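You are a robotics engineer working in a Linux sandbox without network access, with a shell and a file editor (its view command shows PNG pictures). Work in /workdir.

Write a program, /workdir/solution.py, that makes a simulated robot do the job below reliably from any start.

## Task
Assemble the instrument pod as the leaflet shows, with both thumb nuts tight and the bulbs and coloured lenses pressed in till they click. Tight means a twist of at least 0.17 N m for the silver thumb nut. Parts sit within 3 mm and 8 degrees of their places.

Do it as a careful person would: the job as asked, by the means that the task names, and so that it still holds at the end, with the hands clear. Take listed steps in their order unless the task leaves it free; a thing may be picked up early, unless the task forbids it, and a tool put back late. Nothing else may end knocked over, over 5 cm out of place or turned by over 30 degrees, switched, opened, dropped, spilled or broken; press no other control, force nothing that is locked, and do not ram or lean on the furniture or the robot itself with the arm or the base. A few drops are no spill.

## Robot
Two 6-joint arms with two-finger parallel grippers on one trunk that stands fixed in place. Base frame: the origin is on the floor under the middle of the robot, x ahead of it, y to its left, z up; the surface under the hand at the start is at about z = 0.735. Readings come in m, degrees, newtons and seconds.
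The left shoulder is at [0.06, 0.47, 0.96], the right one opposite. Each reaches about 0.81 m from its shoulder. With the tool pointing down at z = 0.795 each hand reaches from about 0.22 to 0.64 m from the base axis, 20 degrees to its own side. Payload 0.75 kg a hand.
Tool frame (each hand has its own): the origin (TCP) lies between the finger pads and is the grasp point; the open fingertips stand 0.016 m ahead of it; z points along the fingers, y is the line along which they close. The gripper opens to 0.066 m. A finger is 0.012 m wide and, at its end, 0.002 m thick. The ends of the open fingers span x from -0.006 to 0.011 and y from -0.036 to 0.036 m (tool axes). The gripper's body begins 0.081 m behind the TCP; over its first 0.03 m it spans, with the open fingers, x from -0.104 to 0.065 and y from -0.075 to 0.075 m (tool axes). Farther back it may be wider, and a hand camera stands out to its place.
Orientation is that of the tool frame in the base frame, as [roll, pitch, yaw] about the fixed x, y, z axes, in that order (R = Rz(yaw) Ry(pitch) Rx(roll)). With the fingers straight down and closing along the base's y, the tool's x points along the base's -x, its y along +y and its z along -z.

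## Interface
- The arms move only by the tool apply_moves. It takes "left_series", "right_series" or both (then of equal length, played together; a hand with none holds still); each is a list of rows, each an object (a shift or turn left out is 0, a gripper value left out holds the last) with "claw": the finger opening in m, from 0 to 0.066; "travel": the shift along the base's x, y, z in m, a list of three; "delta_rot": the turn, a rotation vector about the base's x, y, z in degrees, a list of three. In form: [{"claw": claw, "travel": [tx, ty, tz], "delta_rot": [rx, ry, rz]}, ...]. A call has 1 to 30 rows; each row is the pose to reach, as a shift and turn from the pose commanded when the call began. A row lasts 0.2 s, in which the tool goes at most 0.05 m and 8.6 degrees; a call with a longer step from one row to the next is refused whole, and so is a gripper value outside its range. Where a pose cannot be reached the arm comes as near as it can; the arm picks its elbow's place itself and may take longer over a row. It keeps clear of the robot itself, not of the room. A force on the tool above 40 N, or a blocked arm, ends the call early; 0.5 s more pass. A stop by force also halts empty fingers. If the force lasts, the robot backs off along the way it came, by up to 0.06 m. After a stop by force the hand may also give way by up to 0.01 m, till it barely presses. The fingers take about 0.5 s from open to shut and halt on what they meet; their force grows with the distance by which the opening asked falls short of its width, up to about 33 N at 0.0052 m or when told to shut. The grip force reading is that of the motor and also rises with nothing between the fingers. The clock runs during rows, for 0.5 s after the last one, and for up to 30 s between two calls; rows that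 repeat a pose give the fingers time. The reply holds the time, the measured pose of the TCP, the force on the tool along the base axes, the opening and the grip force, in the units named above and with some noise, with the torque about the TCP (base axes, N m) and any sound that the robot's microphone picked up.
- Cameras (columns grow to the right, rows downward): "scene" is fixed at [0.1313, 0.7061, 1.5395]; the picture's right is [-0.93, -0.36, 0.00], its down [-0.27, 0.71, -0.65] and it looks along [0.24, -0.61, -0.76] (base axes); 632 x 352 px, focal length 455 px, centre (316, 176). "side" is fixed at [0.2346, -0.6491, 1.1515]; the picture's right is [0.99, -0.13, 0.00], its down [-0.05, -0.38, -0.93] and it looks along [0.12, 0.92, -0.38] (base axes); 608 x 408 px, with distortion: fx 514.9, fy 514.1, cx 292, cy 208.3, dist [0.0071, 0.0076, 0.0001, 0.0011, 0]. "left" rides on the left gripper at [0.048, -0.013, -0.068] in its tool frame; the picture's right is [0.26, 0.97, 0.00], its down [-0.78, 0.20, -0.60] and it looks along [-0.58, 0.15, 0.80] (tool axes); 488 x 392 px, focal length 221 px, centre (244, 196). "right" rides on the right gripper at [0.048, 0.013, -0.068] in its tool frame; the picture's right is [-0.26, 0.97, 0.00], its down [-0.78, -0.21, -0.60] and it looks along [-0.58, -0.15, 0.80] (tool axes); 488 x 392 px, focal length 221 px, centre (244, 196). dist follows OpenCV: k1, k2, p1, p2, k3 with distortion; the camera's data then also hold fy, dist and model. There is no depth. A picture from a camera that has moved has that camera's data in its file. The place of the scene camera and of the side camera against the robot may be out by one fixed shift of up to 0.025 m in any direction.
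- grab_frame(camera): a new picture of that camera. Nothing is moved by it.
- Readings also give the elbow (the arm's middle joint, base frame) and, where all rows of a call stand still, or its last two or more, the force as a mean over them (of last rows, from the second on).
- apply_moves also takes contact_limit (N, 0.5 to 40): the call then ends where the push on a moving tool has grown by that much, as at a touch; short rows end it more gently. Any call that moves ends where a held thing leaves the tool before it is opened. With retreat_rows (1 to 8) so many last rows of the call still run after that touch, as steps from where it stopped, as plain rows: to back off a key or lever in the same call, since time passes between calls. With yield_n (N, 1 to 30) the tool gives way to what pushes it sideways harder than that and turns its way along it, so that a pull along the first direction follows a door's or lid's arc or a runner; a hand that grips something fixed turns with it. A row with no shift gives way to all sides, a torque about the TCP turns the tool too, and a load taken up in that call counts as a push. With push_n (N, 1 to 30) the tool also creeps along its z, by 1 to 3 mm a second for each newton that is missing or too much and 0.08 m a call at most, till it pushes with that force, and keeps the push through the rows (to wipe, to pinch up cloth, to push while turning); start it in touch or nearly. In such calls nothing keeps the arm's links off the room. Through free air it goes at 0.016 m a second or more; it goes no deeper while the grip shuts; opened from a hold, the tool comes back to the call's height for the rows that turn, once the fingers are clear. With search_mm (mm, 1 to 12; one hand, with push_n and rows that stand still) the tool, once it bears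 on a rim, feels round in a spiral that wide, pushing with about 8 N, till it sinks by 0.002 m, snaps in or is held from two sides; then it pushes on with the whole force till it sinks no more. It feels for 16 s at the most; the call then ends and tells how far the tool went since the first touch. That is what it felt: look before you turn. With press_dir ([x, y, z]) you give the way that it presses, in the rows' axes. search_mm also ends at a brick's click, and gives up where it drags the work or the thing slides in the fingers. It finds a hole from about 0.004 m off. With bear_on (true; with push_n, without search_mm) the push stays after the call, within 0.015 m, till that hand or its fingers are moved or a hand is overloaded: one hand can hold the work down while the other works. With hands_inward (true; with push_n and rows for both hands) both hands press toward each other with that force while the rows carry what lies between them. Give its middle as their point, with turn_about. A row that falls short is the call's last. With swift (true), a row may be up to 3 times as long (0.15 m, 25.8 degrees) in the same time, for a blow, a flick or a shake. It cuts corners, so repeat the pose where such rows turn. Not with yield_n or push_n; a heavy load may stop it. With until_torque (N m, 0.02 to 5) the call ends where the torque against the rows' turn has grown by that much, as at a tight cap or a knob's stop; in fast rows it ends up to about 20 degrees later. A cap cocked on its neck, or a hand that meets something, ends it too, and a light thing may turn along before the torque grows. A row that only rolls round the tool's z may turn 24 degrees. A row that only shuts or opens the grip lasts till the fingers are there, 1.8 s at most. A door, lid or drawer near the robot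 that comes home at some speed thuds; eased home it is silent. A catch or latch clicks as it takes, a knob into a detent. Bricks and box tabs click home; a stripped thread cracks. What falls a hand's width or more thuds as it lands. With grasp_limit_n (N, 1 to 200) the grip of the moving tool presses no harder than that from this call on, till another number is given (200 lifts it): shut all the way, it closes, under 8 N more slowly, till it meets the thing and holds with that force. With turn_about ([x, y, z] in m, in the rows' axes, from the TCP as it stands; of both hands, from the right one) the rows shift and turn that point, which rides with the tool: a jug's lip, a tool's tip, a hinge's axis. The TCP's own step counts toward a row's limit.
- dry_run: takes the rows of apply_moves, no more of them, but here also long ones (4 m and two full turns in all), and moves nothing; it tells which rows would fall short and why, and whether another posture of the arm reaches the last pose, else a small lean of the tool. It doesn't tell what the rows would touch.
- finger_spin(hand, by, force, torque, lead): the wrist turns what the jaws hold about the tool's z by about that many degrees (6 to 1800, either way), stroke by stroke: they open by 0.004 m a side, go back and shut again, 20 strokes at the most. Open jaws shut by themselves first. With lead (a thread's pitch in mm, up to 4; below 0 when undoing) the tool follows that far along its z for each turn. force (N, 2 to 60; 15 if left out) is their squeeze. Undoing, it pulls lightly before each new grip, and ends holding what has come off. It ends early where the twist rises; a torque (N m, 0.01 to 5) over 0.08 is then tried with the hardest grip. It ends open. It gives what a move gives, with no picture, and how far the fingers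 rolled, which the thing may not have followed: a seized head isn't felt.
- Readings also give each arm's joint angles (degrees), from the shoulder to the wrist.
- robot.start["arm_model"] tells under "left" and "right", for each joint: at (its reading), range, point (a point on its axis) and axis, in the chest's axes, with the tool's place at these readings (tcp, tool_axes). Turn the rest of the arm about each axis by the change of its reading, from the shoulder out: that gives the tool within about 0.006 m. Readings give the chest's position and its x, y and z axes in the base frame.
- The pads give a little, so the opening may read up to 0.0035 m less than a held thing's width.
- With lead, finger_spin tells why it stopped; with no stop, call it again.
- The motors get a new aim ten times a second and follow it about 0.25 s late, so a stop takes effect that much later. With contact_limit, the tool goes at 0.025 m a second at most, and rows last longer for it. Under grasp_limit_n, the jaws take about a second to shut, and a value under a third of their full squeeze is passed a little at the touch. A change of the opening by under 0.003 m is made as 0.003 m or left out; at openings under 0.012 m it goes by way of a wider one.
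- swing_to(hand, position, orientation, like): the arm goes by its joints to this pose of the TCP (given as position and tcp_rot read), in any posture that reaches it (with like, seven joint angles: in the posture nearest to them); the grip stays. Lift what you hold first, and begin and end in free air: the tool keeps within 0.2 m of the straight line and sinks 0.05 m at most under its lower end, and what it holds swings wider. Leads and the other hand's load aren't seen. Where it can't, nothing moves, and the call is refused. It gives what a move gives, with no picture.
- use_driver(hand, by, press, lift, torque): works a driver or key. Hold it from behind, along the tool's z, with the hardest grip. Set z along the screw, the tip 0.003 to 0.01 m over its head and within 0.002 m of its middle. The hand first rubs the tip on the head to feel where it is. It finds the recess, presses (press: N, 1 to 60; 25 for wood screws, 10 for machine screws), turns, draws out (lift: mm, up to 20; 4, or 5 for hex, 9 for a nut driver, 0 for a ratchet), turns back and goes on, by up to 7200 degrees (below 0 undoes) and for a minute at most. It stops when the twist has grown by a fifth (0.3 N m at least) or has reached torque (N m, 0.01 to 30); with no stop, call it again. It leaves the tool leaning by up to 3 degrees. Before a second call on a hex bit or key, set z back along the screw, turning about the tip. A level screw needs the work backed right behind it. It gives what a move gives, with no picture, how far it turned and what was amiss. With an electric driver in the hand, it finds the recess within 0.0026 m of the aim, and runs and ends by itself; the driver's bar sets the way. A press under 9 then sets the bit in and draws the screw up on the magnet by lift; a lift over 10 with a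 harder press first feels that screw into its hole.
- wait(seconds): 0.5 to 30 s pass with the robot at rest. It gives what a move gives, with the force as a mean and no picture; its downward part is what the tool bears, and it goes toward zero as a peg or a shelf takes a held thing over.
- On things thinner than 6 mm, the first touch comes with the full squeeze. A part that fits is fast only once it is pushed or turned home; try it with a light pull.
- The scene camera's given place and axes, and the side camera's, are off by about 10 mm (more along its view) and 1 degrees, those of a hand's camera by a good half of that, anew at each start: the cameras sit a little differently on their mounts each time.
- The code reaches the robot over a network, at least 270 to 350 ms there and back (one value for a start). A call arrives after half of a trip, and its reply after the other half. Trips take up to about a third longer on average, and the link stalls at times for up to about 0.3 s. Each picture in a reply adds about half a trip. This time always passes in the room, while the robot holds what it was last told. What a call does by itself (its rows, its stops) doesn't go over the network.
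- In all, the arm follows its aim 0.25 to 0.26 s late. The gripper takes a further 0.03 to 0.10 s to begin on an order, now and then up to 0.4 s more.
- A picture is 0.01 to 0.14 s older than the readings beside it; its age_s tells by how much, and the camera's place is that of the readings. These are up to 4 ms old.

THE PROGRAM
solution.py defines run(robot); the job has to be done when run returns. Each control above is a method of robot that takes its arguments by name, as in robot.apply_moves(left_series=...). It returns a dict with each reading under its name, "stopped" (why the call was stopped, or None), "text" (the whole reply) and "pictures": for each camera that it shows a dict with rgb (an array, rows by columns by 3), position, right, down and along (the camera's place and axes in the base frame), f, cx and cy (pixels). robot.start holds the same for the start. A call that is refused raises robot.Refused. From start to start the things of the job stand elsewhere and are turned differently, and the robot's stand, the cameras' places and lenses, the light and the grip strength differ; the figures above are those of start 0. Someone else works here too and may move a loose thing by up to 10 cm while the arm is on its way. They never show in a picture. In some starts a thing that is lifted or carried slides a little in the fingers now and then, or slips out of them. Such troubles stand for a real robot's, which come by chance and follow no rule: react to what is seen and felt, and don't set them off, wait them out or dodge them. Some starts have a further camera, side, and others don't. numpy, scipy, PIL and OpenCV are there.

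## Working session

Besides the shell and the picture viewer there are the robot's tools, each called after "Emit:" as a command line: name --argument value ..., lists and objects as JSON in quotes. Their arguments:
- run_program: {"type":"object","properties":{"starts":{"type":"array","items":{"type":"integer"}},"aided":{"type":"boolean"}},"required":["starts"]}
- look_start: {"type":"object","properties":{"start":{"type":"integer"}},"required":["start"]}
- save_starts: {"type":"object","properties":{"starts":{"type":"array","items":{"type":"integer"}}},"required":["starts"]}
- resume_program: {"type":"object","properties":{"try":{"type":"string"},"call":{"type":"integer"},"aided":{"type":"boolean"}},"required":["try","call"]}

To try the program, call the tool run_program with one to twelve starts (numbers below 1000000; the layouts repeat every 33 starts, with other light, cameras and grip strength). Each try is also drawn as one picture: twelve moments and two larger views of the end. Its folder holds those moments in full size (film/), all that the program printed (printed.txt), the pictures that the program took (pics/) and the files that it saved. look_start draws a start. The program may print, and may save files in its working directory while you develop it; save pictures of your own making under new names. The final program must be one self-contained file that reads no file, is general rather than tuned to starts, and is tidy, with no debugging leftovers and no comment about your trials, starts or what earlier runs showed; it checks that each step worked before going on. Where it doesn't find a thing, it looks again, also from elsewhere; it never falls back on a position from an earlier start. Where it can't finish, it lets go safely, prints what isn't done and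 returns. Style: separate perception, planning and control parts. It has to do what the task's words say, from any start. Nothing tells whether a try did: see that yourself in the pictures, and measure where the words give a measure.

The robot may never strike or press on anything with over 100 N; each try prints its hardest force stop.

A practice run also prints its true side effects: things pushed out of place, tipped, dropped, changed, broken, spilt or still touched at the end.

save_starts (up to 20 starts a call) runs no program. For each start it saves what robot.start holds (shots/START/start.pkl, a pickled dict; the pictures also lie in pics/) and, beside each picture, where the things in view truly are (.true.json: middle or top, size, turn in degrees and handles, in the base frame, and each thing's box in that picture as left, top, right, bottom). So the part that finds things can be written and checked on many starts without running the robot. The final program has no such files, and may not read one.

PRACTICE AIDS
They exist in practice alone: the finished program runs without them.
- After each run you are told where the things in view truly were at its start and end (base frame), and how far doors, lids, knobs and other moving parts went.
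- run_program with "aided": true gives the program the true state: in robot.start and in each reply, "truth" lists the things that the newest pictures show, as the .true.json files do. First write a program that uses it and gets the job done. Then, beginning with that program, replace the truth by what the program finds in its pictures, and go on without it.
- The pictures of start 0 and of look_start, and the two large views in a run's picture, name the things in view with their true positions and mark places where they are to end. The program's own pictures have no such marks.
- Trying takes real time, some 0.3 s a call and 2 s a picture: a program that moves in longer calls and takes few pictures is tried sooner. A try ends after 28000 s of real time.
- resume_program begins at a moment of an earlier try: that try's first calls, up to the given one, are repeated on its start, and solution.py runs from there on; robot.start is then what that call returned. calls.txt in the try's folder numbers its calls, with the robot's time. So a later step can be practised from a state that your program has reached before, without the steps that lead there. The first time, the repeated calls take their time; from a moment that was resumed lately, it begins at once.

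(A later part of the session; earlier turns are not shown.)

```bash
cd /workdir; for s in 4 12 16 6 19; do echo == $s; grep "PRINT\|GAVE\|CK\|REFUSED\|END\|Trace\|Error" runs/018_start$s/log.txt | cut -c1-150 | tr '\n' ';' | cut -c1-2200; echo; done
```

```text
== 4
[54 67s] CK 5;[63 107s] PICK fascia left final -38/-38 cost 0.9 open 34/34;[106 170s] CK 6;[112 180s] PICK thumb nut right final -37/-38 cost 1.1 open 37/37;[251 478s] CK 7;[259 490s] PICK thumb nut right final -8/-7 cost 0.0 open 37/37;[383 737s] CK 8;[392 757s] PICK green lens right relay 1/0 cost 2.1 open 25/25;[410 786s] PICK green lens right final 37/-52 cost 2.4 open 25/25;[500 920s] PRINT Trying again: the green lens would not go into its place;[508 930s] PICK green lens right final 38/-52 cost 1.8 open 25/25;[596 1062s] PRINT Trying again: the green lens would not go into its place;[604 1072s] PICK green lens right final 38/-52 cost 2.4 open 25/25;[699 1215s] GAVE UP 8 the green lens would not go into its place;[699 1215s] CK 9;[707 1225s] PICK blue lens right final 38/-52 cost 2.2 open 25/25;[808 1382s] PRINT Trying again: the blue lens would not go into its place;[816 1396s] PICK blue lens right relay -1/0 cost 2.1 open 25/25;[837 1429s] PICK blue lens right final 45/-45 cost 0.6 open 25/25;[940 1586s] PRINT Trying again: the blue lens would not go into its place;[948 1597s] PICK blue lens right final 37/-52 cost 0.8 open 25/25;[1039 1736s] GAVE UP 9 the blue lens would not go into its place;[1039 1736s] CK 10;[1046 1747s] PRINT Trying again: no way was found to bring the red lens to its place;[1050 1760s] PRINT Trying again: no way was found to bring the red lens to its place;[1056 1774s] GAVE UP 10 no way was found to bring the red lens to its place;[1057 1780s] END cpu 84 fitted 3;

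== 12
[54 67s] CK 5;[63 106s] PICK fascia left final -23/-22 cost 0.5 open 34/34;[89 145s] CK 6;[95 155s] PICK thumb nut right final -29/-30 cost 0.4 open 37/37;[235 454s] CK 7;[244 467s] PICK thumb nut right final -7/-7 cost 0.0 open 37/37;[372 718s] CK 8;[381 730s] PICK green lens right final 37/-52 cost 0.7 open 25/25;[415 780s] CK 9;[420 797s] PICK blue lens right relay 15/15 cost 2.3 open 25/25;[440 828s] PICK blue lens right final 37/-52 cost 1.6 open 25/25;[455 853s] REFUSED swing_to it found no way there; nothing moved;[461 865s] PRINT Trying again: swing_to was refused: it found no way there; nothing moved;[469 875s] PICK blue lens right final 37/-52 cost 1.1 open 25/25;[482 896s] REFUSED swing_to it found no way there; nothing moved;[488 908s] PRINT Trying again: swing_to was refused: it found no way there; nothing moved;[496 919s] PICK blue lens right final 37/-52 cost 0.8 open 25/25;[511 944s] REFUSED swing_to it found no way there; nothing moved;[520 962s] GAVE UP 9 swing_to was refused: it found no way there; nothing moved;[520 962s] CK 10;[528 977s] PICK red lens right relay -15/-15 cost 2.2 open 25/25;[552 1016s] PICK red lens right final 37/-52 cost 1.5 open 25/25;[640 1147s] PRINT Trying again: the red lens would not go into its place;[648 1158s] PICK red lens right final 37/-52 cost 2.2 open 25/25;[714 1257s] END cpu 60 fitted 5;

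== 16
[54 65s] CK 5;[63 105s] PICK fascia left final -45/-45 cost 1.9 open 34/34;[88 142s] CK 6;[94 152s] PICK thumb nut right final -37/-38 cost 0.8 open 37/37;[232 445s] CK 7;[241 458s] PICK thumb nut right final -15/-15 cost 0.1 open 37/37;[364 701s] CK 8;[371 714s] PRINT Trying again: no way was found to bring the green lens to its place;[375 724s] PRINT Trying again: no way was found to bring the green lens to its place;[379 734s] GAVE UP 8 no way was found to bring the green lens to its place;[379 734s] CK 9;[384 744s] PICK blue lens right final 37/-52 cost 1.6 open 25/25;[483 879s] PRINT Trying again: the blue lens did not stay in its place;[528 934s] PRINT Trying again: no blue lens was found;[573 989s] GAVE UP 9 no blue lens was found;[573 989s] CK 10;[578 1001s] PICK red lens right relay -0/0 cost 2.2 open 25/25;[601 1044s] PICK red lens right relay 0/0 cost 2.2 open 25/25;[620 1077s] PICK red lens right relay 0/0 cost 2.2 open 25/25;[639 1110s] PICK red lens right relay 0/0 cost 2.2 open 25/25;[658 1140s] PICK red lens right final 37/-52 cost 2.4 open 25/25;[750 1276s] PRINT Trying again: the red lens would not go into its place;[756 1283s] PICK red lens right final 37/-52 cost 1.8 open 25/25;[850 1422s] PRINT Trying again: the red lens would not go into its place;[856 1430s] PICK red lens right final 38/-52 cost 1.9 open 25/25;[966 1583s] GAVE UP 10 the red lens did not stay in its place;[967 1587s] END cpu 93 fitted 3;

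== 6
[54 68s] CK 0;[60 113s] PICK bulb left relay -1/0 cost 2.7 open 24/24;[80 153s] PICK bulb left relay -1/0 cost 2.7 open 24/24;[100 197s] PICK bulb left relay -0/0 cost 2.7 open 24/24;[119 239s] PICK bulb left relay -0/0 cost 2.7 open 24/24;[142 275s] PICK bulb left final 44/-45 cost 0.7 open 24/24;[174 327s] CK 1;[184 351s] PICK bulb left relay 8/8 cost 3.0 open 24/24;[208 390s] PICK bulb left final 44/-45 cost 0.9 open 24/24;[273 498s] PRINT Trying again: the bulb did not click;[281 514s] PICK bulb left final 44/-45 cost 0.9 open 24/24;[318 572s] CK 2;[323 595s] PICK bulb left relay 24/23 cost 3.8 open 24/24;[332 610s] REFUSED swing_to it found no way there; nothing moved;[338 622s] PRINT Trying again: swing_to was refused: it found no way there; nothing moved;[344 642s] PICK bulb left relay 18/15 cost 3.9 open 24/24;[371 686s] PICK bulb left final 44/-45 cost 1.4 open 24/20;[405 739s] CK 3;[410 747s] PICK speedometer left final -0/0 cost 0.1 open 66/66;[436 790s] CK 4;[441 798s] PICK fuel gauge left final -30/-30 cost 0.7 open 51/51;[582 1022s] PRINT Trying again: the fuel gauge would not go into its place;[587 1029s] PICK fuel gauge left final -30/-30 cost 0.8 open 51/51;[731 1258s] PRINT Trying again: the fuel gauge would not go into its place;[736 1265s] PICK fuel gauge left final -30/-30 cost 1.5 open 51/51;[764 1309s] CK 5;[772 1321s] PICK fascia right final -23/-22 cost 0.3 open 34/34;[796 1358s] CK 6;[804 1371s] PICK thumb nut right final -22/-22 cost 0.1 open 37/37;[941 1663s] CK 7;[953 1683s] PICK thumb nut right final -7/-7 cost 0.0 open 37/37;[1079 1936s] CK 8;[1089 1951s] PICK green lens right final 38/-52 cost 1.3 open 25/25;[1121 2003s] CK 9;[1127 2022s] PICK blue lens right relay -22/-23 cost 2.6 open 25/25;[1146 2060s] PICK blue lens right relay -0/0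 cost 2.5 open 25/25;[1165 2091s] PICK blue lens right final 37/-52 cost 1.1 open 25/21;[1249 2223s] PRINT Trying again: the blue lens would not go into its place;[1262 2242s] PICK blue lens right final 37/-52 cost 1.8 open 25/21;[1352 2383s] PRINT Trying again: the blue lens would not go into its place;[1360 2394s] PICK blue lens right final 44/-45 cost 1.0 open 25/21;[1450 2519s] GAVE UP 9 the blu

== 19
[54 72s] CK 0;[63 111s] PICK bulb right final 37/-52 cost 1.4 open 24/24;[120 212s] PRINT Trying again: the bulb did not click;[127 221s] PICK bulb right final 37/-52 cost 1.3 open 24/24;[157 272s] CK 1;[163 286s] PICK bulb left relay 31/30 cost 4.1 open 20/24;[185 322s] PICK bulb left final 45/-45 cost 0.9 open 24/24;[220 381s] CK 2;[225 394s] PICK bulb left relay -1/0 cost 3.1 open 24/24;[247 432s] PICK bulb left final 52/-38 cost 1.8 open 24/24;[257 448s] REFUSED swing_to it found no way there; nothing moved;[263 460s] PRINT Trying again: swing_to was refused: it found no way there; nothing moved;[270 475s] PICK bulb left relay -1/0 cost 3.1 open 24/24;[289 506s] PICK bulb left final 52/-38 cost 0.8 open 24/24;[299 523s] REFUSED swing_to it found no way there; nothing moved;[305 535s] PRINT Trying again: swing_to was refused: it found no way there; nothing moved;[312 545s] PICK bulb left final 52/-38 cost 1.1 open 24/24;[323 563s] REFUSED swing_to it found no way there; nothing moved;[329 575s] GAVE UP 2 swing_to was refused: it found no way there; nothing moved;[329 575s] CK 3;[346 601s] PRINT Trying again: the speedometer was not where it had been;[351 613s] PICK speedometer left final -16/-15 cost 0.1 open 66/66;[393 680s] PRINT Trying again: the speedometer did not stay in its place;[398 695s] PICK speedometer left final -14/-15 cost 0.1 open 66/66;[439 757s] CK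 4;[444 766s] PICK fuel gauge left final -30/-30 cost 1.4 open 51/51;[472 812s] CK 5;[480 825s] PICK fascia right final -30/-30 cost 0.6 open 34/34;[506 868s] CK 6;[511 876s] PICK thumb nut right final -22/-22 cost 0.3 open 37/37;[649 1188s] CK 7;[658 1202s] PICK thumb nut right final -6/-7 cost 0.0 open 37/37;[787 1468s] CK 8;[795 1480s] PICK green lens right final 37/-52 cost 1.6 open 25/25;[864 1591s] CK 9;[869 1599s] PICK blue lens right final 37/-52 cost 2.1 open 25/25;[903 1653s] CK 10;[910 1664s] PICK red lens right final 45/-45 cost 0.7 open 25/25;[940 1712s] END cpu 80 fitted 10;
```

```bash
cd /workdir; for s in 12 16 6 19; do echo == $s; grep -h "NUT\|TEAM\|brace\|> apply" runs/018_start$s/log.txt | awk '/TEAM/{p=1} p' | grep -v "light [0-4] True" | grep -v "w 0.[0-9] " | cut -c1-150 | head -22; done; grep "> apply" runs/018_start4/log.txt | head -5
```

```text
== 12
[124 199s] TEAM (0, '0.4', '[28 -76 39]')
[136 221s]   brace [27.5 -76.0 40.9] [1 0 8]
[138 223s]   NUT start q -160.0 z 57.9 tz 0.02 w 24.0 g 9 [1 -1 0] | yaw -176 z 50 pod 0 [-0 -1]
[171 321s]   NUT light 5 True q 159.6 z 57.2 tz 0.06 w 24.0 g 9 [-2 2 -0] | yaw 87 z 44 pod 0 [-1 -0]
[176 340s]    > apply_moves stopped in row 19 (left hand): the held thing left the tool; the commanded pose is now the measured one stopped in row 19 
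[177 340s]   NUT light 6 False q 143.7 z 58.1 tz -0.03 w 16.2 g 4 [2 -2 0] | yaw -161 z 44 pod 3 [-7 1]
[274 510s] TEAM (1, '0.2', '[26 56 38]')
[286 531s]   brace [27.0 55.0 40.3] [0 0 6]
[288 533s]   NUT start q -160.0 z 57.4 tz -0.04 w 24.3 g 9 [1 1 -1] | yaw -166 z 50 pod 1 [6 -39]
[321 631s]   NUT light 5 True q 159.3 z 57.6 tz 0.13 w 24.0 g 8 [-1 -2 -1] | yaw 97 z 45 pod 0 [4 -38]
[327 648s]   NUT light 6 True q 159.1 z 57.7 tz 0.13 w 22.7 g 4 [-0 2 0] | yaw 178 z 44 pod -1 [1 -39]
[331 658s]    > apply_moves stopped in row 7 (right hand): the held thing left the tool; the commanded pose is now the measured one stopped in row 7 (
[409 771s]    > apply_moves None heard: snap
[707 1245s]    > apply_moves None heard: snap
== 16
[121 192s] TEAM (0, '0.4', '[30 -77 39]')
[133 214s]   brace [30.0 -76.4 40.5] [-1 1 6]
[135 216s]   NUT start q -159.9 z 57.5 tz -0.07 w 24.1 g 8 [2 -2 0] | yaw -73 z 50 pod 0 [1 -2]
[168 313s]   NUT light 5 True q 159.6 z 57.5 tz 0.06 w 24.1 g 8 [-0 1 1] | yaw 176 z 44 pod 0 [0 -2]
[173 331s]    > apply_moves stopped in row 20 (left hand): the held thing left the tool; the commanded pose is now the measured one stopped in row 20 
[174 331s]   NUT light 6 False q 150.5 z 59.2 tz 0.03 w 1.1 g 1 [-2 1 -1] | yaw -59 z 44 pod 4 [-8 -1]
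[267 496s] TEAM (1, '0.4', '[33 43 39]')
[278 515s]   brace [33.8 43.4 40.8] [-2 1 7]
[280 517s]   NUT start q -160.1 z 58.5 tz 0.01 w 24.1 g 8 [1 1 -0] | yaw 10 z 50 pod 4 [7 -36]
[313 615s]   NUT light 5 True q 159.5 z 57.1 tz 0.07 w 24.1 g 7 [-1 1 -0] | yaw -92 z 44 pod 3 [7 -36]
[319 632s]   NUT light 6 True q 159.5 z 57.5 tz 0.15 w 19.8 g 6 [1 3 0] | yaw 9 z 44 pod 2 [2 -40]
[323 643s]    > apply_moves stopped in row 5 (right hand): the held thing left the tool; the commanded pose is now the measured one stopped in row 5 (
[421 800s]    > apply_moves None heard: snap
[926 1530s]    > apply_moves None heard: snap
[928 1534s]    > apply_moves None heard: pop
== 6
[830 1410s] TEAM (0, '0.4', '[51 -89 39]')
[843 1434s]   brace [52.0 -88.7 41.0] [1 1 6]
[845 1436s]   NUT start q -160.0 z 58.2 tz 0.04 w 24.1 g 8 [-3 2 0] | yaw -58 z 50 pod 6 [13 -19]
[878 1536s]   NUT light 5 True q 159.6 z 56.9 tz 0.08 w 24.1 g 8 [1 -1 0] | yaw -163 z 44 pod 6 [12 -17]
[884 1553s]   NUT light 6 True q 159.4 z 58.2 tz 0.18 w 24.4 g 8 [1 -3 0] | yaw -85 z 44 pod 6 [12 -17]
[888 1566s]    > apply_moves stopped in row 15 (left hand): the held thing left the tool; the commanded pose is now the measured one stopped in row 15
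[889 1566s]   NUT light 7 False q -49.7 z 58.5 tz 0.02 w 13.0 g 6 [-1 -0 1] | yaw -85 z 44 pod 2 [19 -17]
[982 1724s] TEAM (1, '0.4', '[48 94 39]')
[993 1744s]   brace [48.1 93.2 41.9] [-1 2 8]
[995 1746s]   NUT start q -160.2 z 57.7 tz 0.01 w 24.4 g 8 [0 0 -0] | yaw -150 z 50 pod 0 [18 16]
[1028 1846s]   NUT light 5 True q 159.4 z 56.5 tz 0.11 w 24.1 g 8 [1 1 -0] | yaw 101 z 44 pod 0 [18 15]
[1034 1864s]   NUT light 6 True q 159.3 z 57.1 tz 0.06 w 22.9 g 5 [-1 0 0] | yaw -173 z 44 pod -2 [14 14]
[1038 1874s]    > apply_moves stopped in row 8 (right hand): the held thing left the tool; the commanded pose is now the measured one stopped in row 8
[1039 1874s]   NUT light 7 False q -114.3 z 57.2 tz -0.05 w 1.7 g 0 [-0 0 1] | yaw -173 z 44 pod -3 [13 15]
[1115 1993s]    > apply_moves None heard: snap
[1388 2437s]    > apply_moves None heard: snap
[1528 2638s]    > apply_moves None heard: snap
== 19
[538 919s] TEAM (0, '0.4', '[25 -73 39]')
[550 943s]   brace [26.4 -73.1 41.6] [2 0 7]
[552 945s]   NUT start q -160.3 z 57.4 tz 0.01 w 24.0 g 9 [3 -3 0] | yaw -41 z 50 pod 1 [-5 -1]
[585 1047s]   NUT light 5 True q 159.7 z 58.0 tz 0.10 w 24.1 g 8 [1 -1 -0] | yaw -133 z 44 pod 1 [-7 0]
[590 1065s]    > apply_moves stopped in row 20 (left hand): the held thing left the tool; the commanded pose is now the measured one stopped in row 20
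[591 1065s]   NUT light 6 False q 159.8 z 59.9 tz 0.02 w 6.1 g 0 [0 -0 -1] | yaw -43 z 44 pod 4 [-13 6]
[695 1260s] TEAM (1, '0.4', '[18 49 39]')
[706 1280s]   brace [18.1 48.9 41.2] [0 1 6]
[708 1282s]   NUT start q -159.9 z 58.5 tz -0.05 w 24.5 g 8 [-1 0 0] | yaw 146 z 50 pod 6 [-5 -33]
[740 1382s]    > apply_moves stopped in row 12 (right hand): the held thing left the tool; the commanded pose is now the measured one stopped in row 1
[858 1581s]    > apply_moves None heard: snap
[892 1636s]    > apply_moves None heard: snap
[933 1700s]    > apply_moves None heard: snap
[192 363s]    > apply_moves stopped in row 19 (left hand): the held thing left the tool; the commanded pose is now the measured one stopped in row 19 (left hand): the held thing left the tool; the commanded pose is now the measured one
[342 677s]    > apply_moves stopped in row 11 (right hand): the held thing left the tool; the commanded pose is now the measured one stopped in row 11 (right hand): the held thing left the tool; the commanded pose is now the measured one
```

```bash
cd /workdir; awk '/^\[410 /,/^\[500 /' runs/018_start4/log.txt | cut -c1-200 | head -64; cat sv.py
```

```text
[410 786s] PICK green lens right final 37/-52 cost 2.4 open 25/25
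[413 790s]   pick share 0.90 [-0.7 0.2 0.0 -0.3 -0.0 0.4]
[414 792s]   settle [-0.9 0.3 -0.7 0.1 0.2 0.0]
[417 796s]   held 0.82/36 [0.2 0.2 -0.4 -0.1 0.0 0.0] open 11.4
[422 804s]   held 0.89/39 [0.3 0.0 -0.4 -0.0 -0.0 -0.0] open 11.4
[422 804s]   pod 0.06/5 [-0.0 -3.5 0.2 0.0 -0.0 3.0]
[424 807s]   pod 0.73/134 [0.0 -1.2 0.5 0.2 -0.1 1.0]
[426 811s]   held 0.78/36 [0.4 0.1 -1.1 -0.1 -0.1 0.1] open 11.4
[426 811s]   pod 0.92/80 [-1.3 -0.6 1.2 -0.0 0.1 0.2]
[428 813s]   held 0.87/39 [0.3 0.2 -0.7 -0.0 -0.1 -0.0] open 11.4
[428 813s]   pod 0.84/76 [-0.1 -0.2 1.3 -0.0 0.1 0.1]
[429 816s]   settle [0.4 -0.0 0.3 -0.1 -0.2 0.0]
[431 820s]   push 3 [1.7 1.7 8.3 0.5 -0.9 0.1] [-2 -3 7]
[431 820s]   height 10.0
[432 820s]   truth lens [28 -6 56] t1 y-75; pod [-27 -6] -2
[434 822s]   held 0.87/39 [0.1 0.0 -0.2 0.0 -0.0 -0.0] open 11.4
[434 822s]   pod 0.86/79 [0.1 0.2 1.0 -0.0 0.1 0.0]
[435 824s]   settle [0.2 0.4 0.4 -0.1 -0.1 -0.0]
[437 828s]   push 3 [0.7 1.1 3.1 0.2 -0.4 0.1] [1 1 4]
[437 828s]   height 4.6
[438 828s]   truth lens [25 -9 51] t0 y-76; pod [-25 -5] -1
[440 830s]   held 0.80/36 [0.1 0.1 -0.2 -0.0 -0.0 -0.0] open 11.4
[440 830s]   pod 0.87/79 [1.7 0.6 1.3 -0.1 0.1 0.3]
[442 834s]   settle [0.4 -0.3 0.7 0.0 -0.0 0.0]
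[444 838s]   push 3 [2.6 3.5 8.9 0.6 -1.1 0.1] [0 2 6]
[444 838s]   height 10.6
[445 838s]   truth lens [31 -4 56] t1 y-75; pod [-25 -6] -1
[447 840s]   held 0.91/41 [0.0 -0.0 -0.0 -0.1 -0.0 0.1] open 11.4
[447 840s]   pod 0.86/80 [0.1 0.3 1.3 -0.1 0.1 0.0]
[448 842s]   settle [0.2 0.4 0.7 -0.0 -0.2 0.2]
[450 846s]   push 3 [2.5 2.8 9.0 0.6 -0.9 0.1] [2 3 5]
[450 846s]   height 10.7
[451 846s]   truth lens [28 -5 56] t1 y-75; pod [-25 -6] -1
[453 848s]   held 0.82/37 [0.0 0.0 -0.1 -0.0 -0.0 -0.0] open 11.4
[453 848s]   pod 0.85/78 [-0.1 0.0 1.3 -0.1 0.1 -0.0]
[456 854s]   settle [-0.4 -0.7 -0.6 0.1 0.0 -0.1]
[458 858s]   push 3 [0.5 0.6 3.2 0.2 -0.2 -0.0] [-1 -2 4]
[458 858s]   height 4.8
[459 858s]   truth lens [26 -9 51] t0 y-76; pod [-24 -3] -1
[461 860s]   held 0.87/39 [-0.0 -0.1 0.1 -0.1 -0.0 0.0] open 11.4
[461 860s]   pod 0.85/75 [1.3 1.3 1.0 -0.2 0.1 0.5]
[463 864s]   settle [0.2 -0.2 0.8 -0.3 -0.3 0.3]
[465 868s]   push 3 [1.6 2.3 9.2 0.5 -0.9 -0.0] [-1 -1 6]
[465 868s]   height 10.9
[466 868s]   truth lens [28 -7 56] t1 y-75; pod [-24 -4] -1
[468 870s]   held 0.84/38 [-0.0 0.1 0.1 -0.1 -0.0 0.1] open 11.4
[468 870s]   pod 0.89/83 [-0.1 0.5 1.4 -0.1 0.2 -0.0]
[469 872s]   settle [-0.5 -0.3 0.5 -0.3 -0.3 0.0]
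[471 876s]   push 3 [1.5 2.8 8.8 0.6 -0.8 0.2] [-1 0 6]
[471 876s]   height 10.5
[472 876s]   truth lens [30 -2 56] t1 y-75; pod [-24 -4] -1
[474 878s]   held 0.82/37 [-0.0 0.0 -0.0 -0.1 -0.0 -0.0] open 11.4
[474 878s]   pod 0.87/83 [0.4 -0.1 1.4 -0.2 0.1 0.0]
[475 881s]   settle [-0.3 -0.2 -0.3 -0.2 0.0 0.1]
[477 885s]   push 3 [0.3 0.7 3.1 0.1 -0.3 0.1] [-0 0 4]
[477 885s]   height 4.6
[478 885s]   truth lens [26 -9 51] t0 y-75; pod [-24 -4] -1
[480 887s]   held 0.89/40 [0.0 -0.1 -0.0 0.0 -0.0 -0.0] open 11.4
[480 887s]   pod 0.92/82 [0.0 0.0 1.4 -0.1 0.1 -0.0]
[481 889s]   settle [0.2 -0.4 0.7 -0.0 -0.1 0.0]
[483 893s]   push 3 [2.2 1.7 8.7 0.7 -0.8 0.1] [-1 -2 7]
[483 893s]   height 10.4
[484 893s]   truth lens [31 -6 56] t1 y-75; pod [-24 -4] -1
[486 895s]   held 0.84/38 [-0.0 0.1 -0.1 -0.1 -0.0 0.1] open 11.4
"sv.py run first last [radius mm | 0 = whole] [cols]: the views between two call numbers"
from dv import *
import sys
D=load(sys.argv[1]);a,b=int(sys.argv[2]),int(sys.argv[3]);r=float(sys.argv[4]) if len(sys.argv)>4 else 22;cols=int(sys.argv[5]) if len(sys.argv)>5 else (6 if r else 3);T=[]
for e in D['V']:
    if a<=e['call']<=b:
        if r:
            p=carry(e['tool'],[.003,0,.014]) if e['held'] or not e['marks'] else e['marks'][0].mean(0) if len(e['marks'][0]) else carry(e['tool'],[.003,0,.014])
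            T.append(crop(e['v'],p,r*MM,240,[(m,c) for m,c in zip(e['marks'],[(255,0,255),(0,255,255),(255,255,0)]*9)],str(e['call'])))
        else:
            o=overlay(e['v'],np.vstack(e['marks']+[np.zeros((0,3))]),1 if cols<4 else .7);cv2.putText(o,'%d %s'%(e['call'],e['by']),(3,14),0,.45,(255,255,0));T.append(o)
sheet(T,cols)
```

```bash
cd /workdir; for s in 4 12 16 6 19; do echo == $s; grep "PICK.*final\|height\|heard\|PRINT" runs/018_start$s/log.txt | sed -e 's/^\[[0-9]* [0-9]*s\] *//' -e 's/height //' -e 's/> apply_moves None heard://' -e 's/cost.*//' -e 's/PRINT Trying again: /!/' | awk '/PICK/{printf "\n"} {printf "%s ", $0}' | grep -v "^ *$" | sed 's/PICK //; s/final //' | cut -c1-170; echo; done
```

```text
== 4
fascia left -38/-38  16.2 16.2 17.1 1.2 
thumb nut right -37/-38  2.2 
thumb nut right -8/-7  0.5 
green lens right 37/-52  10.0 4.6 10.6 10.7 4.8 10.9 10.5 4.6 10.4 10.6 !the green lens would not go into its place 
green lens right 38/-52  9.6 10.3 9.6 4.5 10.4 10.4 10.2 4.8 10.5 10.2 !the green lens would not go into its place 
green lens right 38/-52  9.4 10.1 10.6 4.9 10.8 10.5 10.7 5.0 10.4 11.0 
blue lens right 38/-52  9.7 10.8 10.5 11.5 11.7 11.7 11.5 5.7 12.1 11.9 !the blue lens would not go into its place 
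blue lens right 45/-45  9.0 12.2 6.6 7.3 13.0 13.1 13.4 7.3 13.0 13.3 !the blue lens would not go into its place 
blue lens right 37/-52  9.9 11.2 11.4 5.6 11.5 11.6 11.4 6.1 11.7 10.7 !no way was found to bring the red lens to its place !no way was found to bring the red lens to its

== 12
fascia left -23/-22  1.0 
thumb nut right -29/-30  -2.4 
thumb nut right -7/-7  -0.3 
green lens right 37/-52  3.0  snap 
blue lens right 37/-52  !swing_to was refused: it found no way there; nothing moved 
blue lens right 37/-52  !swing_to was refused: it found no way there; nothing moved 
blue lens right 37/-52  
red lens right 37/-52  10.7 4.9 5.4 11.0 11.2 5.3 10.8 11.3 5.0 11.2 !the red lens would not go into its place 
red lens right 37/-52  7.9 8.0 7.9 8.2 8.1 3.0  snap 

== 16
fascia left -45/-45  1.4 
thumb nut right -37/-38  0.5 
thumb nut right -15/-15  0.3 !no way was found to bring the green lens to its place !no way was found to bring the green lens to its place 
blue lens right 37/-52  4.2  snap !the blue lens did not stay in its place !no blue lens was found 
red lens right 37/-52  9.5 10.2 10.3 10.5 10.7 4.3 10.7 10.4 4.9 10.7 !the red lens would not go into its place 
red lens right 37/-52  9.8 10.4 4.5 10.3 10.7 4.7 10.7 5.1 5.5 10.7 !the red lens would not go into its place 
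red lens right 38/-52  9.3 9.3 9.7 9.5 10.0 4.4 10.1 4.3  snap  pop 

== 6
bulb left 44/-45  2.3  snap 
bulb left 44/-45  1.7 1.5 !the bulb did not click 
bulb left 44/-45  3.1  snap !swing_to was refused: it found no way there; nothing moved 
bulb left 44/-45  2.3  snap 
speedometer left -0/0  1.4 
fuel gauge left -30/-30  2.7 3.0 9.9 3.3 5.8 9.7 5.7 3.6 6.3 9.6 7.9 10.1 9.3 6.0 !the fuel gauge would not go into its place 
fuel gauge left -30/-30  2.8 2.6 2.7 4.9 9.8 6.8 7.2 8.1 6.5 9.9 6.4 10.4 9.8 6.3 !the fuel gauge would not go into its place 
fuel gauge left -30/-30  1.9 
fascia right -23/-22  0.9 
thumb nut right -22/-22  2.6 
thumb nut right -7/-7  0.2 
green lens right 38/-52  3.2  snap 
blue lens right 37/-52  9.3 4.5 10.0 9.4 9.8 4.3 10.2 4.6 10.2 10.0 !the blue lens would not go into its place 
blue lens right 37/-52  10.5 10.6 10.3 10.2 10.4 4.7 10.0 4.3 4.8 10.1 !the blue lens would not go into its place 
blue lens right 44/-45  3.7  snap 
red lens right 38/-52  5.0 9.6 9.0 9.7 9.7 4.4 9.8 4.3  snap 

== 19
bulb right 37/-52  0.5 0.6 !the bulb did not click 
bulb right 37/-52  2.0  snap 
bulb left 45/-45  2.0  snap 
bulb left 52/-38  !swing_to was refused: it found no way there; nothing moved 
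bulb left 52/-38  !swing_to was refused: it found no way there; nothing moved 
bulb left 52/-38  !the speedometer was not where it had been 
speedometer left -16/-15  2.0 !the speedometer did not stay in its place 
speedometer left -14/-15  7.9 9.1 1.9 
fuel gauge left -30/-30  2.0 
fascia right -30/-30  1.3 
thumb nut right -22/-22  3.8 
thumb nut right -6/-7  5.2 0.6 
green lens right 37/-52  9.7 9.8 9.7 9.5 9.1 3.9  snap 
blue lens right 37/-52  4.0  snap 
red lens right 45/-45  3.0  snap 
```

```bash
cd /workdir; sed -i 's/T.append(crop(e\[.v.\],p,r\*MM,240/T.append(crop(e["v"],p,r*MM,int(os.environ.get("PX",240))/; s/^import sys/import sys,os/' sv.py; PX=400 python3 sv.py 018_start4 413 440 16 4; cat dv.py; cat src/c_shapes.py
```

```text
from core import *
import pickle,glob
from PIL import Image
np.set_printoptions(precision=2,suppress=True,linewidth=190)
U6=np.repeat([MM,DEG],3)
class Lazy(dict):
    def __missing__(e,k):
        if k!='v': raise KeyError(k)
        rgb=cv2.imdecode(e['rgb'],1).astype(np.float32)/.8 if e['rgb'].ndim<3 else e['rgb'].astype(np.float32)
        h=e['hidden'];h=np.unpackbits(h).reshape(rgb.shape[:2])>0 if h is not None and h.ndim==1 else h
        e['v']=View(rgb,221.3,np.array([243.5,195.5]),e['pose'],h);return e['v']
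def load(run):
    D=pickle.load(open(f'/workdir/runs/{run}/V.pkl','rb'));D['V']=[Lazy(e,run=run) for e in D['V']];return D
def crop(v,p,r,size=240,marks=(),text=''):
    "crop of radius r (m) round the point p"
    u=v.project(p);k=size/2/(r*v.focal/np.linalg.norm(v.eye-p));M=np.array([[k,0,size/2-k*u[0]],[0,k,size/2-k*u[1]]])
    o=cv2.warpAffine(np.clip(v.rgb,0,255).astype(np.uint8),M,(size,size),flags=cv2.INTER_CUBIC)
    for pts,col in marks:
        for w in v.project(pts).reshape(-1,2): cv2.circle(o,tuple(np.round(np.clip(M@np.r_[w,1],-999,9999)).astype(int)),1 if k>3.5 else 0,col,-1)
    if text: cv2.putText(o,text,(3,14),0,.45,(255,255,0))
    return o
def sheet(tiles,cols,out='/workdir/v/a.png'):
    tiles=list(tiles);tiles+=[tiles[0]*0]*(-len(tiles)%cols)
    Image.fromarray(np.vstack([np.hstack(tiles[i:i+cols]) for i in range(0,len(tiles),cols)])).save(out)
def overlay(v,P,sc=1,col=(255,0,255)):
    o=cv2.resize(np.clip(v.rgb,0,255).astype(np.uint8),None,fx=sc,fy=sc,interpolation=cv2.INTER_CUBIC if sc>1 else cv2.INTER_AREA)
    for u in v.project(P[View.sees(View(v.rgb,v.focal,v.centre,v.pose),P)]): 
        u=np.round((u+.5)*sc-.5).astype(int);o[u[1],u[0]]=col;o[u[1],min(u[0]+1,o.shape[1]-1)]=col
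    return o


# ======================================================================================
# Perception: shapes (mm). The world frame lies on top of the parts board, under the pod's usual
# place: x runs across the board toward the leaflet, y along it toward the speedometer's ring.
# ======================================================================================

TABLE_Z = -10 * MM
BOARD = (20, 0, 144.5, 300)
RACKS = ((-65, 225, 4.2), (-25, -220, 4.8))
RACK_HALF = (10.8, 56)
RACK_MIX = np.array([-0.4, 1.2, 0])
SOCKETS = ((25, -8), (0, -8), (-25, -8))
STUDS = ((0, 95), (0, -95))
GAUGE_RINGS = ((45, 28.3, 30.7), (-53, 19.3, 21.7))
FASCIA_HOLES = ((45, 26.6), (-53, 17.6))
POD_OUTLINE = (0, 0, 43, 112, 27)
POD_FLOOR = 3
POD_RIM = 17.3
SOCKET_TOP = 10.4
STUD_TOP = 50
FASCIA_TOP = 18.4
COVER = POD_RIM + FASCIA_TOP
BAR = (0, -8, 38.8, 10.8)
BAR_TOP = 28.5
COLLARS = {"green": (25, GREEN), "blue": (0, BLUE), "red": (-25, RED)}

FINGER_HULL = np.array([(x, y, z) for z, y, xs in (
    (16, 0, (-1.3, 8.4)), (16, 1.8, (-1.3, 8.4)), (-24, 3.9, (-15.5, 22.7)), (-24, 19.2, (-10, 17)),
    (-48, 6, (-25, 32)), (-48, 29, (-16, 22)), (-68, 8, (-13, 20)), (-68, 32, (-13, 20))) for x in xs])


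def box_corners(x, y, z):
    return np.array(list(itertools.product(x, y, z))) * MM


def faces(corners):
    return np.unique(ConvexHull(corners).equations.round(5), axis=0).astype(np.float32)


def board_edges():
    outline = rounded_box(*BOARD, 4, 14)
    parts = [flat_edges(outline, 0, WARM, -1), flat_edges(outline, TABLE_Z / MM, WARM, 1)]
    for x, y, hole in RACKS:
        parts += [flat_edges(circle(x, y + dy, hole, 10), 10, -LIGHT) for dy in (-45, 0, 45)]
        rack = rounded_box(x, y, *RACK_HALF, 1, 7)
        parts += [flat_edges(rack, 10, -RACK_MIX, -1), flat_edges(rack, 0, -RACK_MIX, 1)]
    return joined(parts)


def pod_edges():
    outline, on_wood = rounded_box(*POD_OUTLINE, 6), np.array([-0.8, -0.4, 0.4])
    parts = [flat_edges(outline, POD_RIM, on_wood, -1), flat_edges(outline, 0, on_wood, 1),
             flat_edges(rounded_box(0, 0, 40, 109, 24, 6), POD_RIM, -LIGHT)]
    for y, inner, outer in GAUGE_RINGS:
        parts += [flat_edges(circle(0, y, outer, 28, 20, 340), 11.7, LIGHT),
                  flat_edges(circle(0, y, inner, 28, 20, 340), 11.7, -LIGHT)]
    for x, y in SOCKETS:
        parts += [flat_edges(circle(x, y, 7.25, 16), SOCKET_TOP, LIGHT),
                  flat_edges(circle(x, y, 4.7, 10), SOCKET_TOP, -LIGHT, 1)]
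    return joined(parts)


def fascia_edges():
    bar = rounded_box(*BAR, 3.4, 6)
    parts = [flat_edges(rounded_box(*POD_OUTLINE, 6), FASCIA_TOP, GREEN, -1),
             flat_edges(rounded_box(*POD_OUTLINE, 6), 1.2, GREEN, 1),
             flat_edges(bar, BAR_TOP, -GREEN, -1), flat_edges(bar, FASCIA_TOP, -GREEN, 1)]
    parts += [flat_edges(circle(0, y, r, 28), FASCIA_TOP, -GREEN) for y, r in FASCIA_HOLES]
    parts += [flat_edges(circle(x, y, 3.4, 8), FASCIA_TOP, -LIGHT) for x, y in STUDS]
    for x, mix in COLLARS.values():
        parts += [flat_edges(circle(x, BAR[1], 9.3, 16), BAR_TOP, mix),
                  flat_edges(circle(x, BAR[1], 6.8, 12), BAR_TOP, -mix)]
    return joined(parts)


def finger_edges(opening):
    """The outlines of both fingertips in the tool frame, as the hand's camera sees them when wide open."""
    parts = []
    for side in (1, -1):
        for a, b, normal, n in (((8.7, 2.46, 14.4), (16.54, 19.18, -24), X, 20),
                                ((7.5, 0, 15.6), (-0.5, 0, 15.6), Z, 8),
                                ((-1.78, 0.1, 14.4), (-15.51, 3.89, -24), -X, 14)):
            a, b = ((np.array(p) + opening / MM / 2 * Y) * (1, side, 1) for p in (a, b))
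            parts.append(line_edges(a, b, normal, -LIGHT, n))
    return joined(parts)


def finger_corners(opening):
    """The corners (m) of each finger in the tool frame."""
    return [(FINGER_HULL * MM + opening / 2 * Y) * (1, side, 1) for side in (1, -1)]


def silhouette(view, solids, grow=0):
    """Mask of convex solids, each given by its corners."""
    mask = np.zeros(view.rgb.shape[:2], np.uint8)
    for corners in solids:
        uv = np.clip(view.project(corners), -2e4, 2e4)
        cv2.fillConvexPoly(mask, cv2.convexHull(np.round(uv).astype(np.int32)), 1)
    return cv2.dilate(mask, np.ones((2 * grow + 1,) * 2, np.uint8)) > 0


BOARD_EDGES = board_edges()
POD_EDGES = pod_edges()
FASCIA_EDGES = fascia_edges()
```

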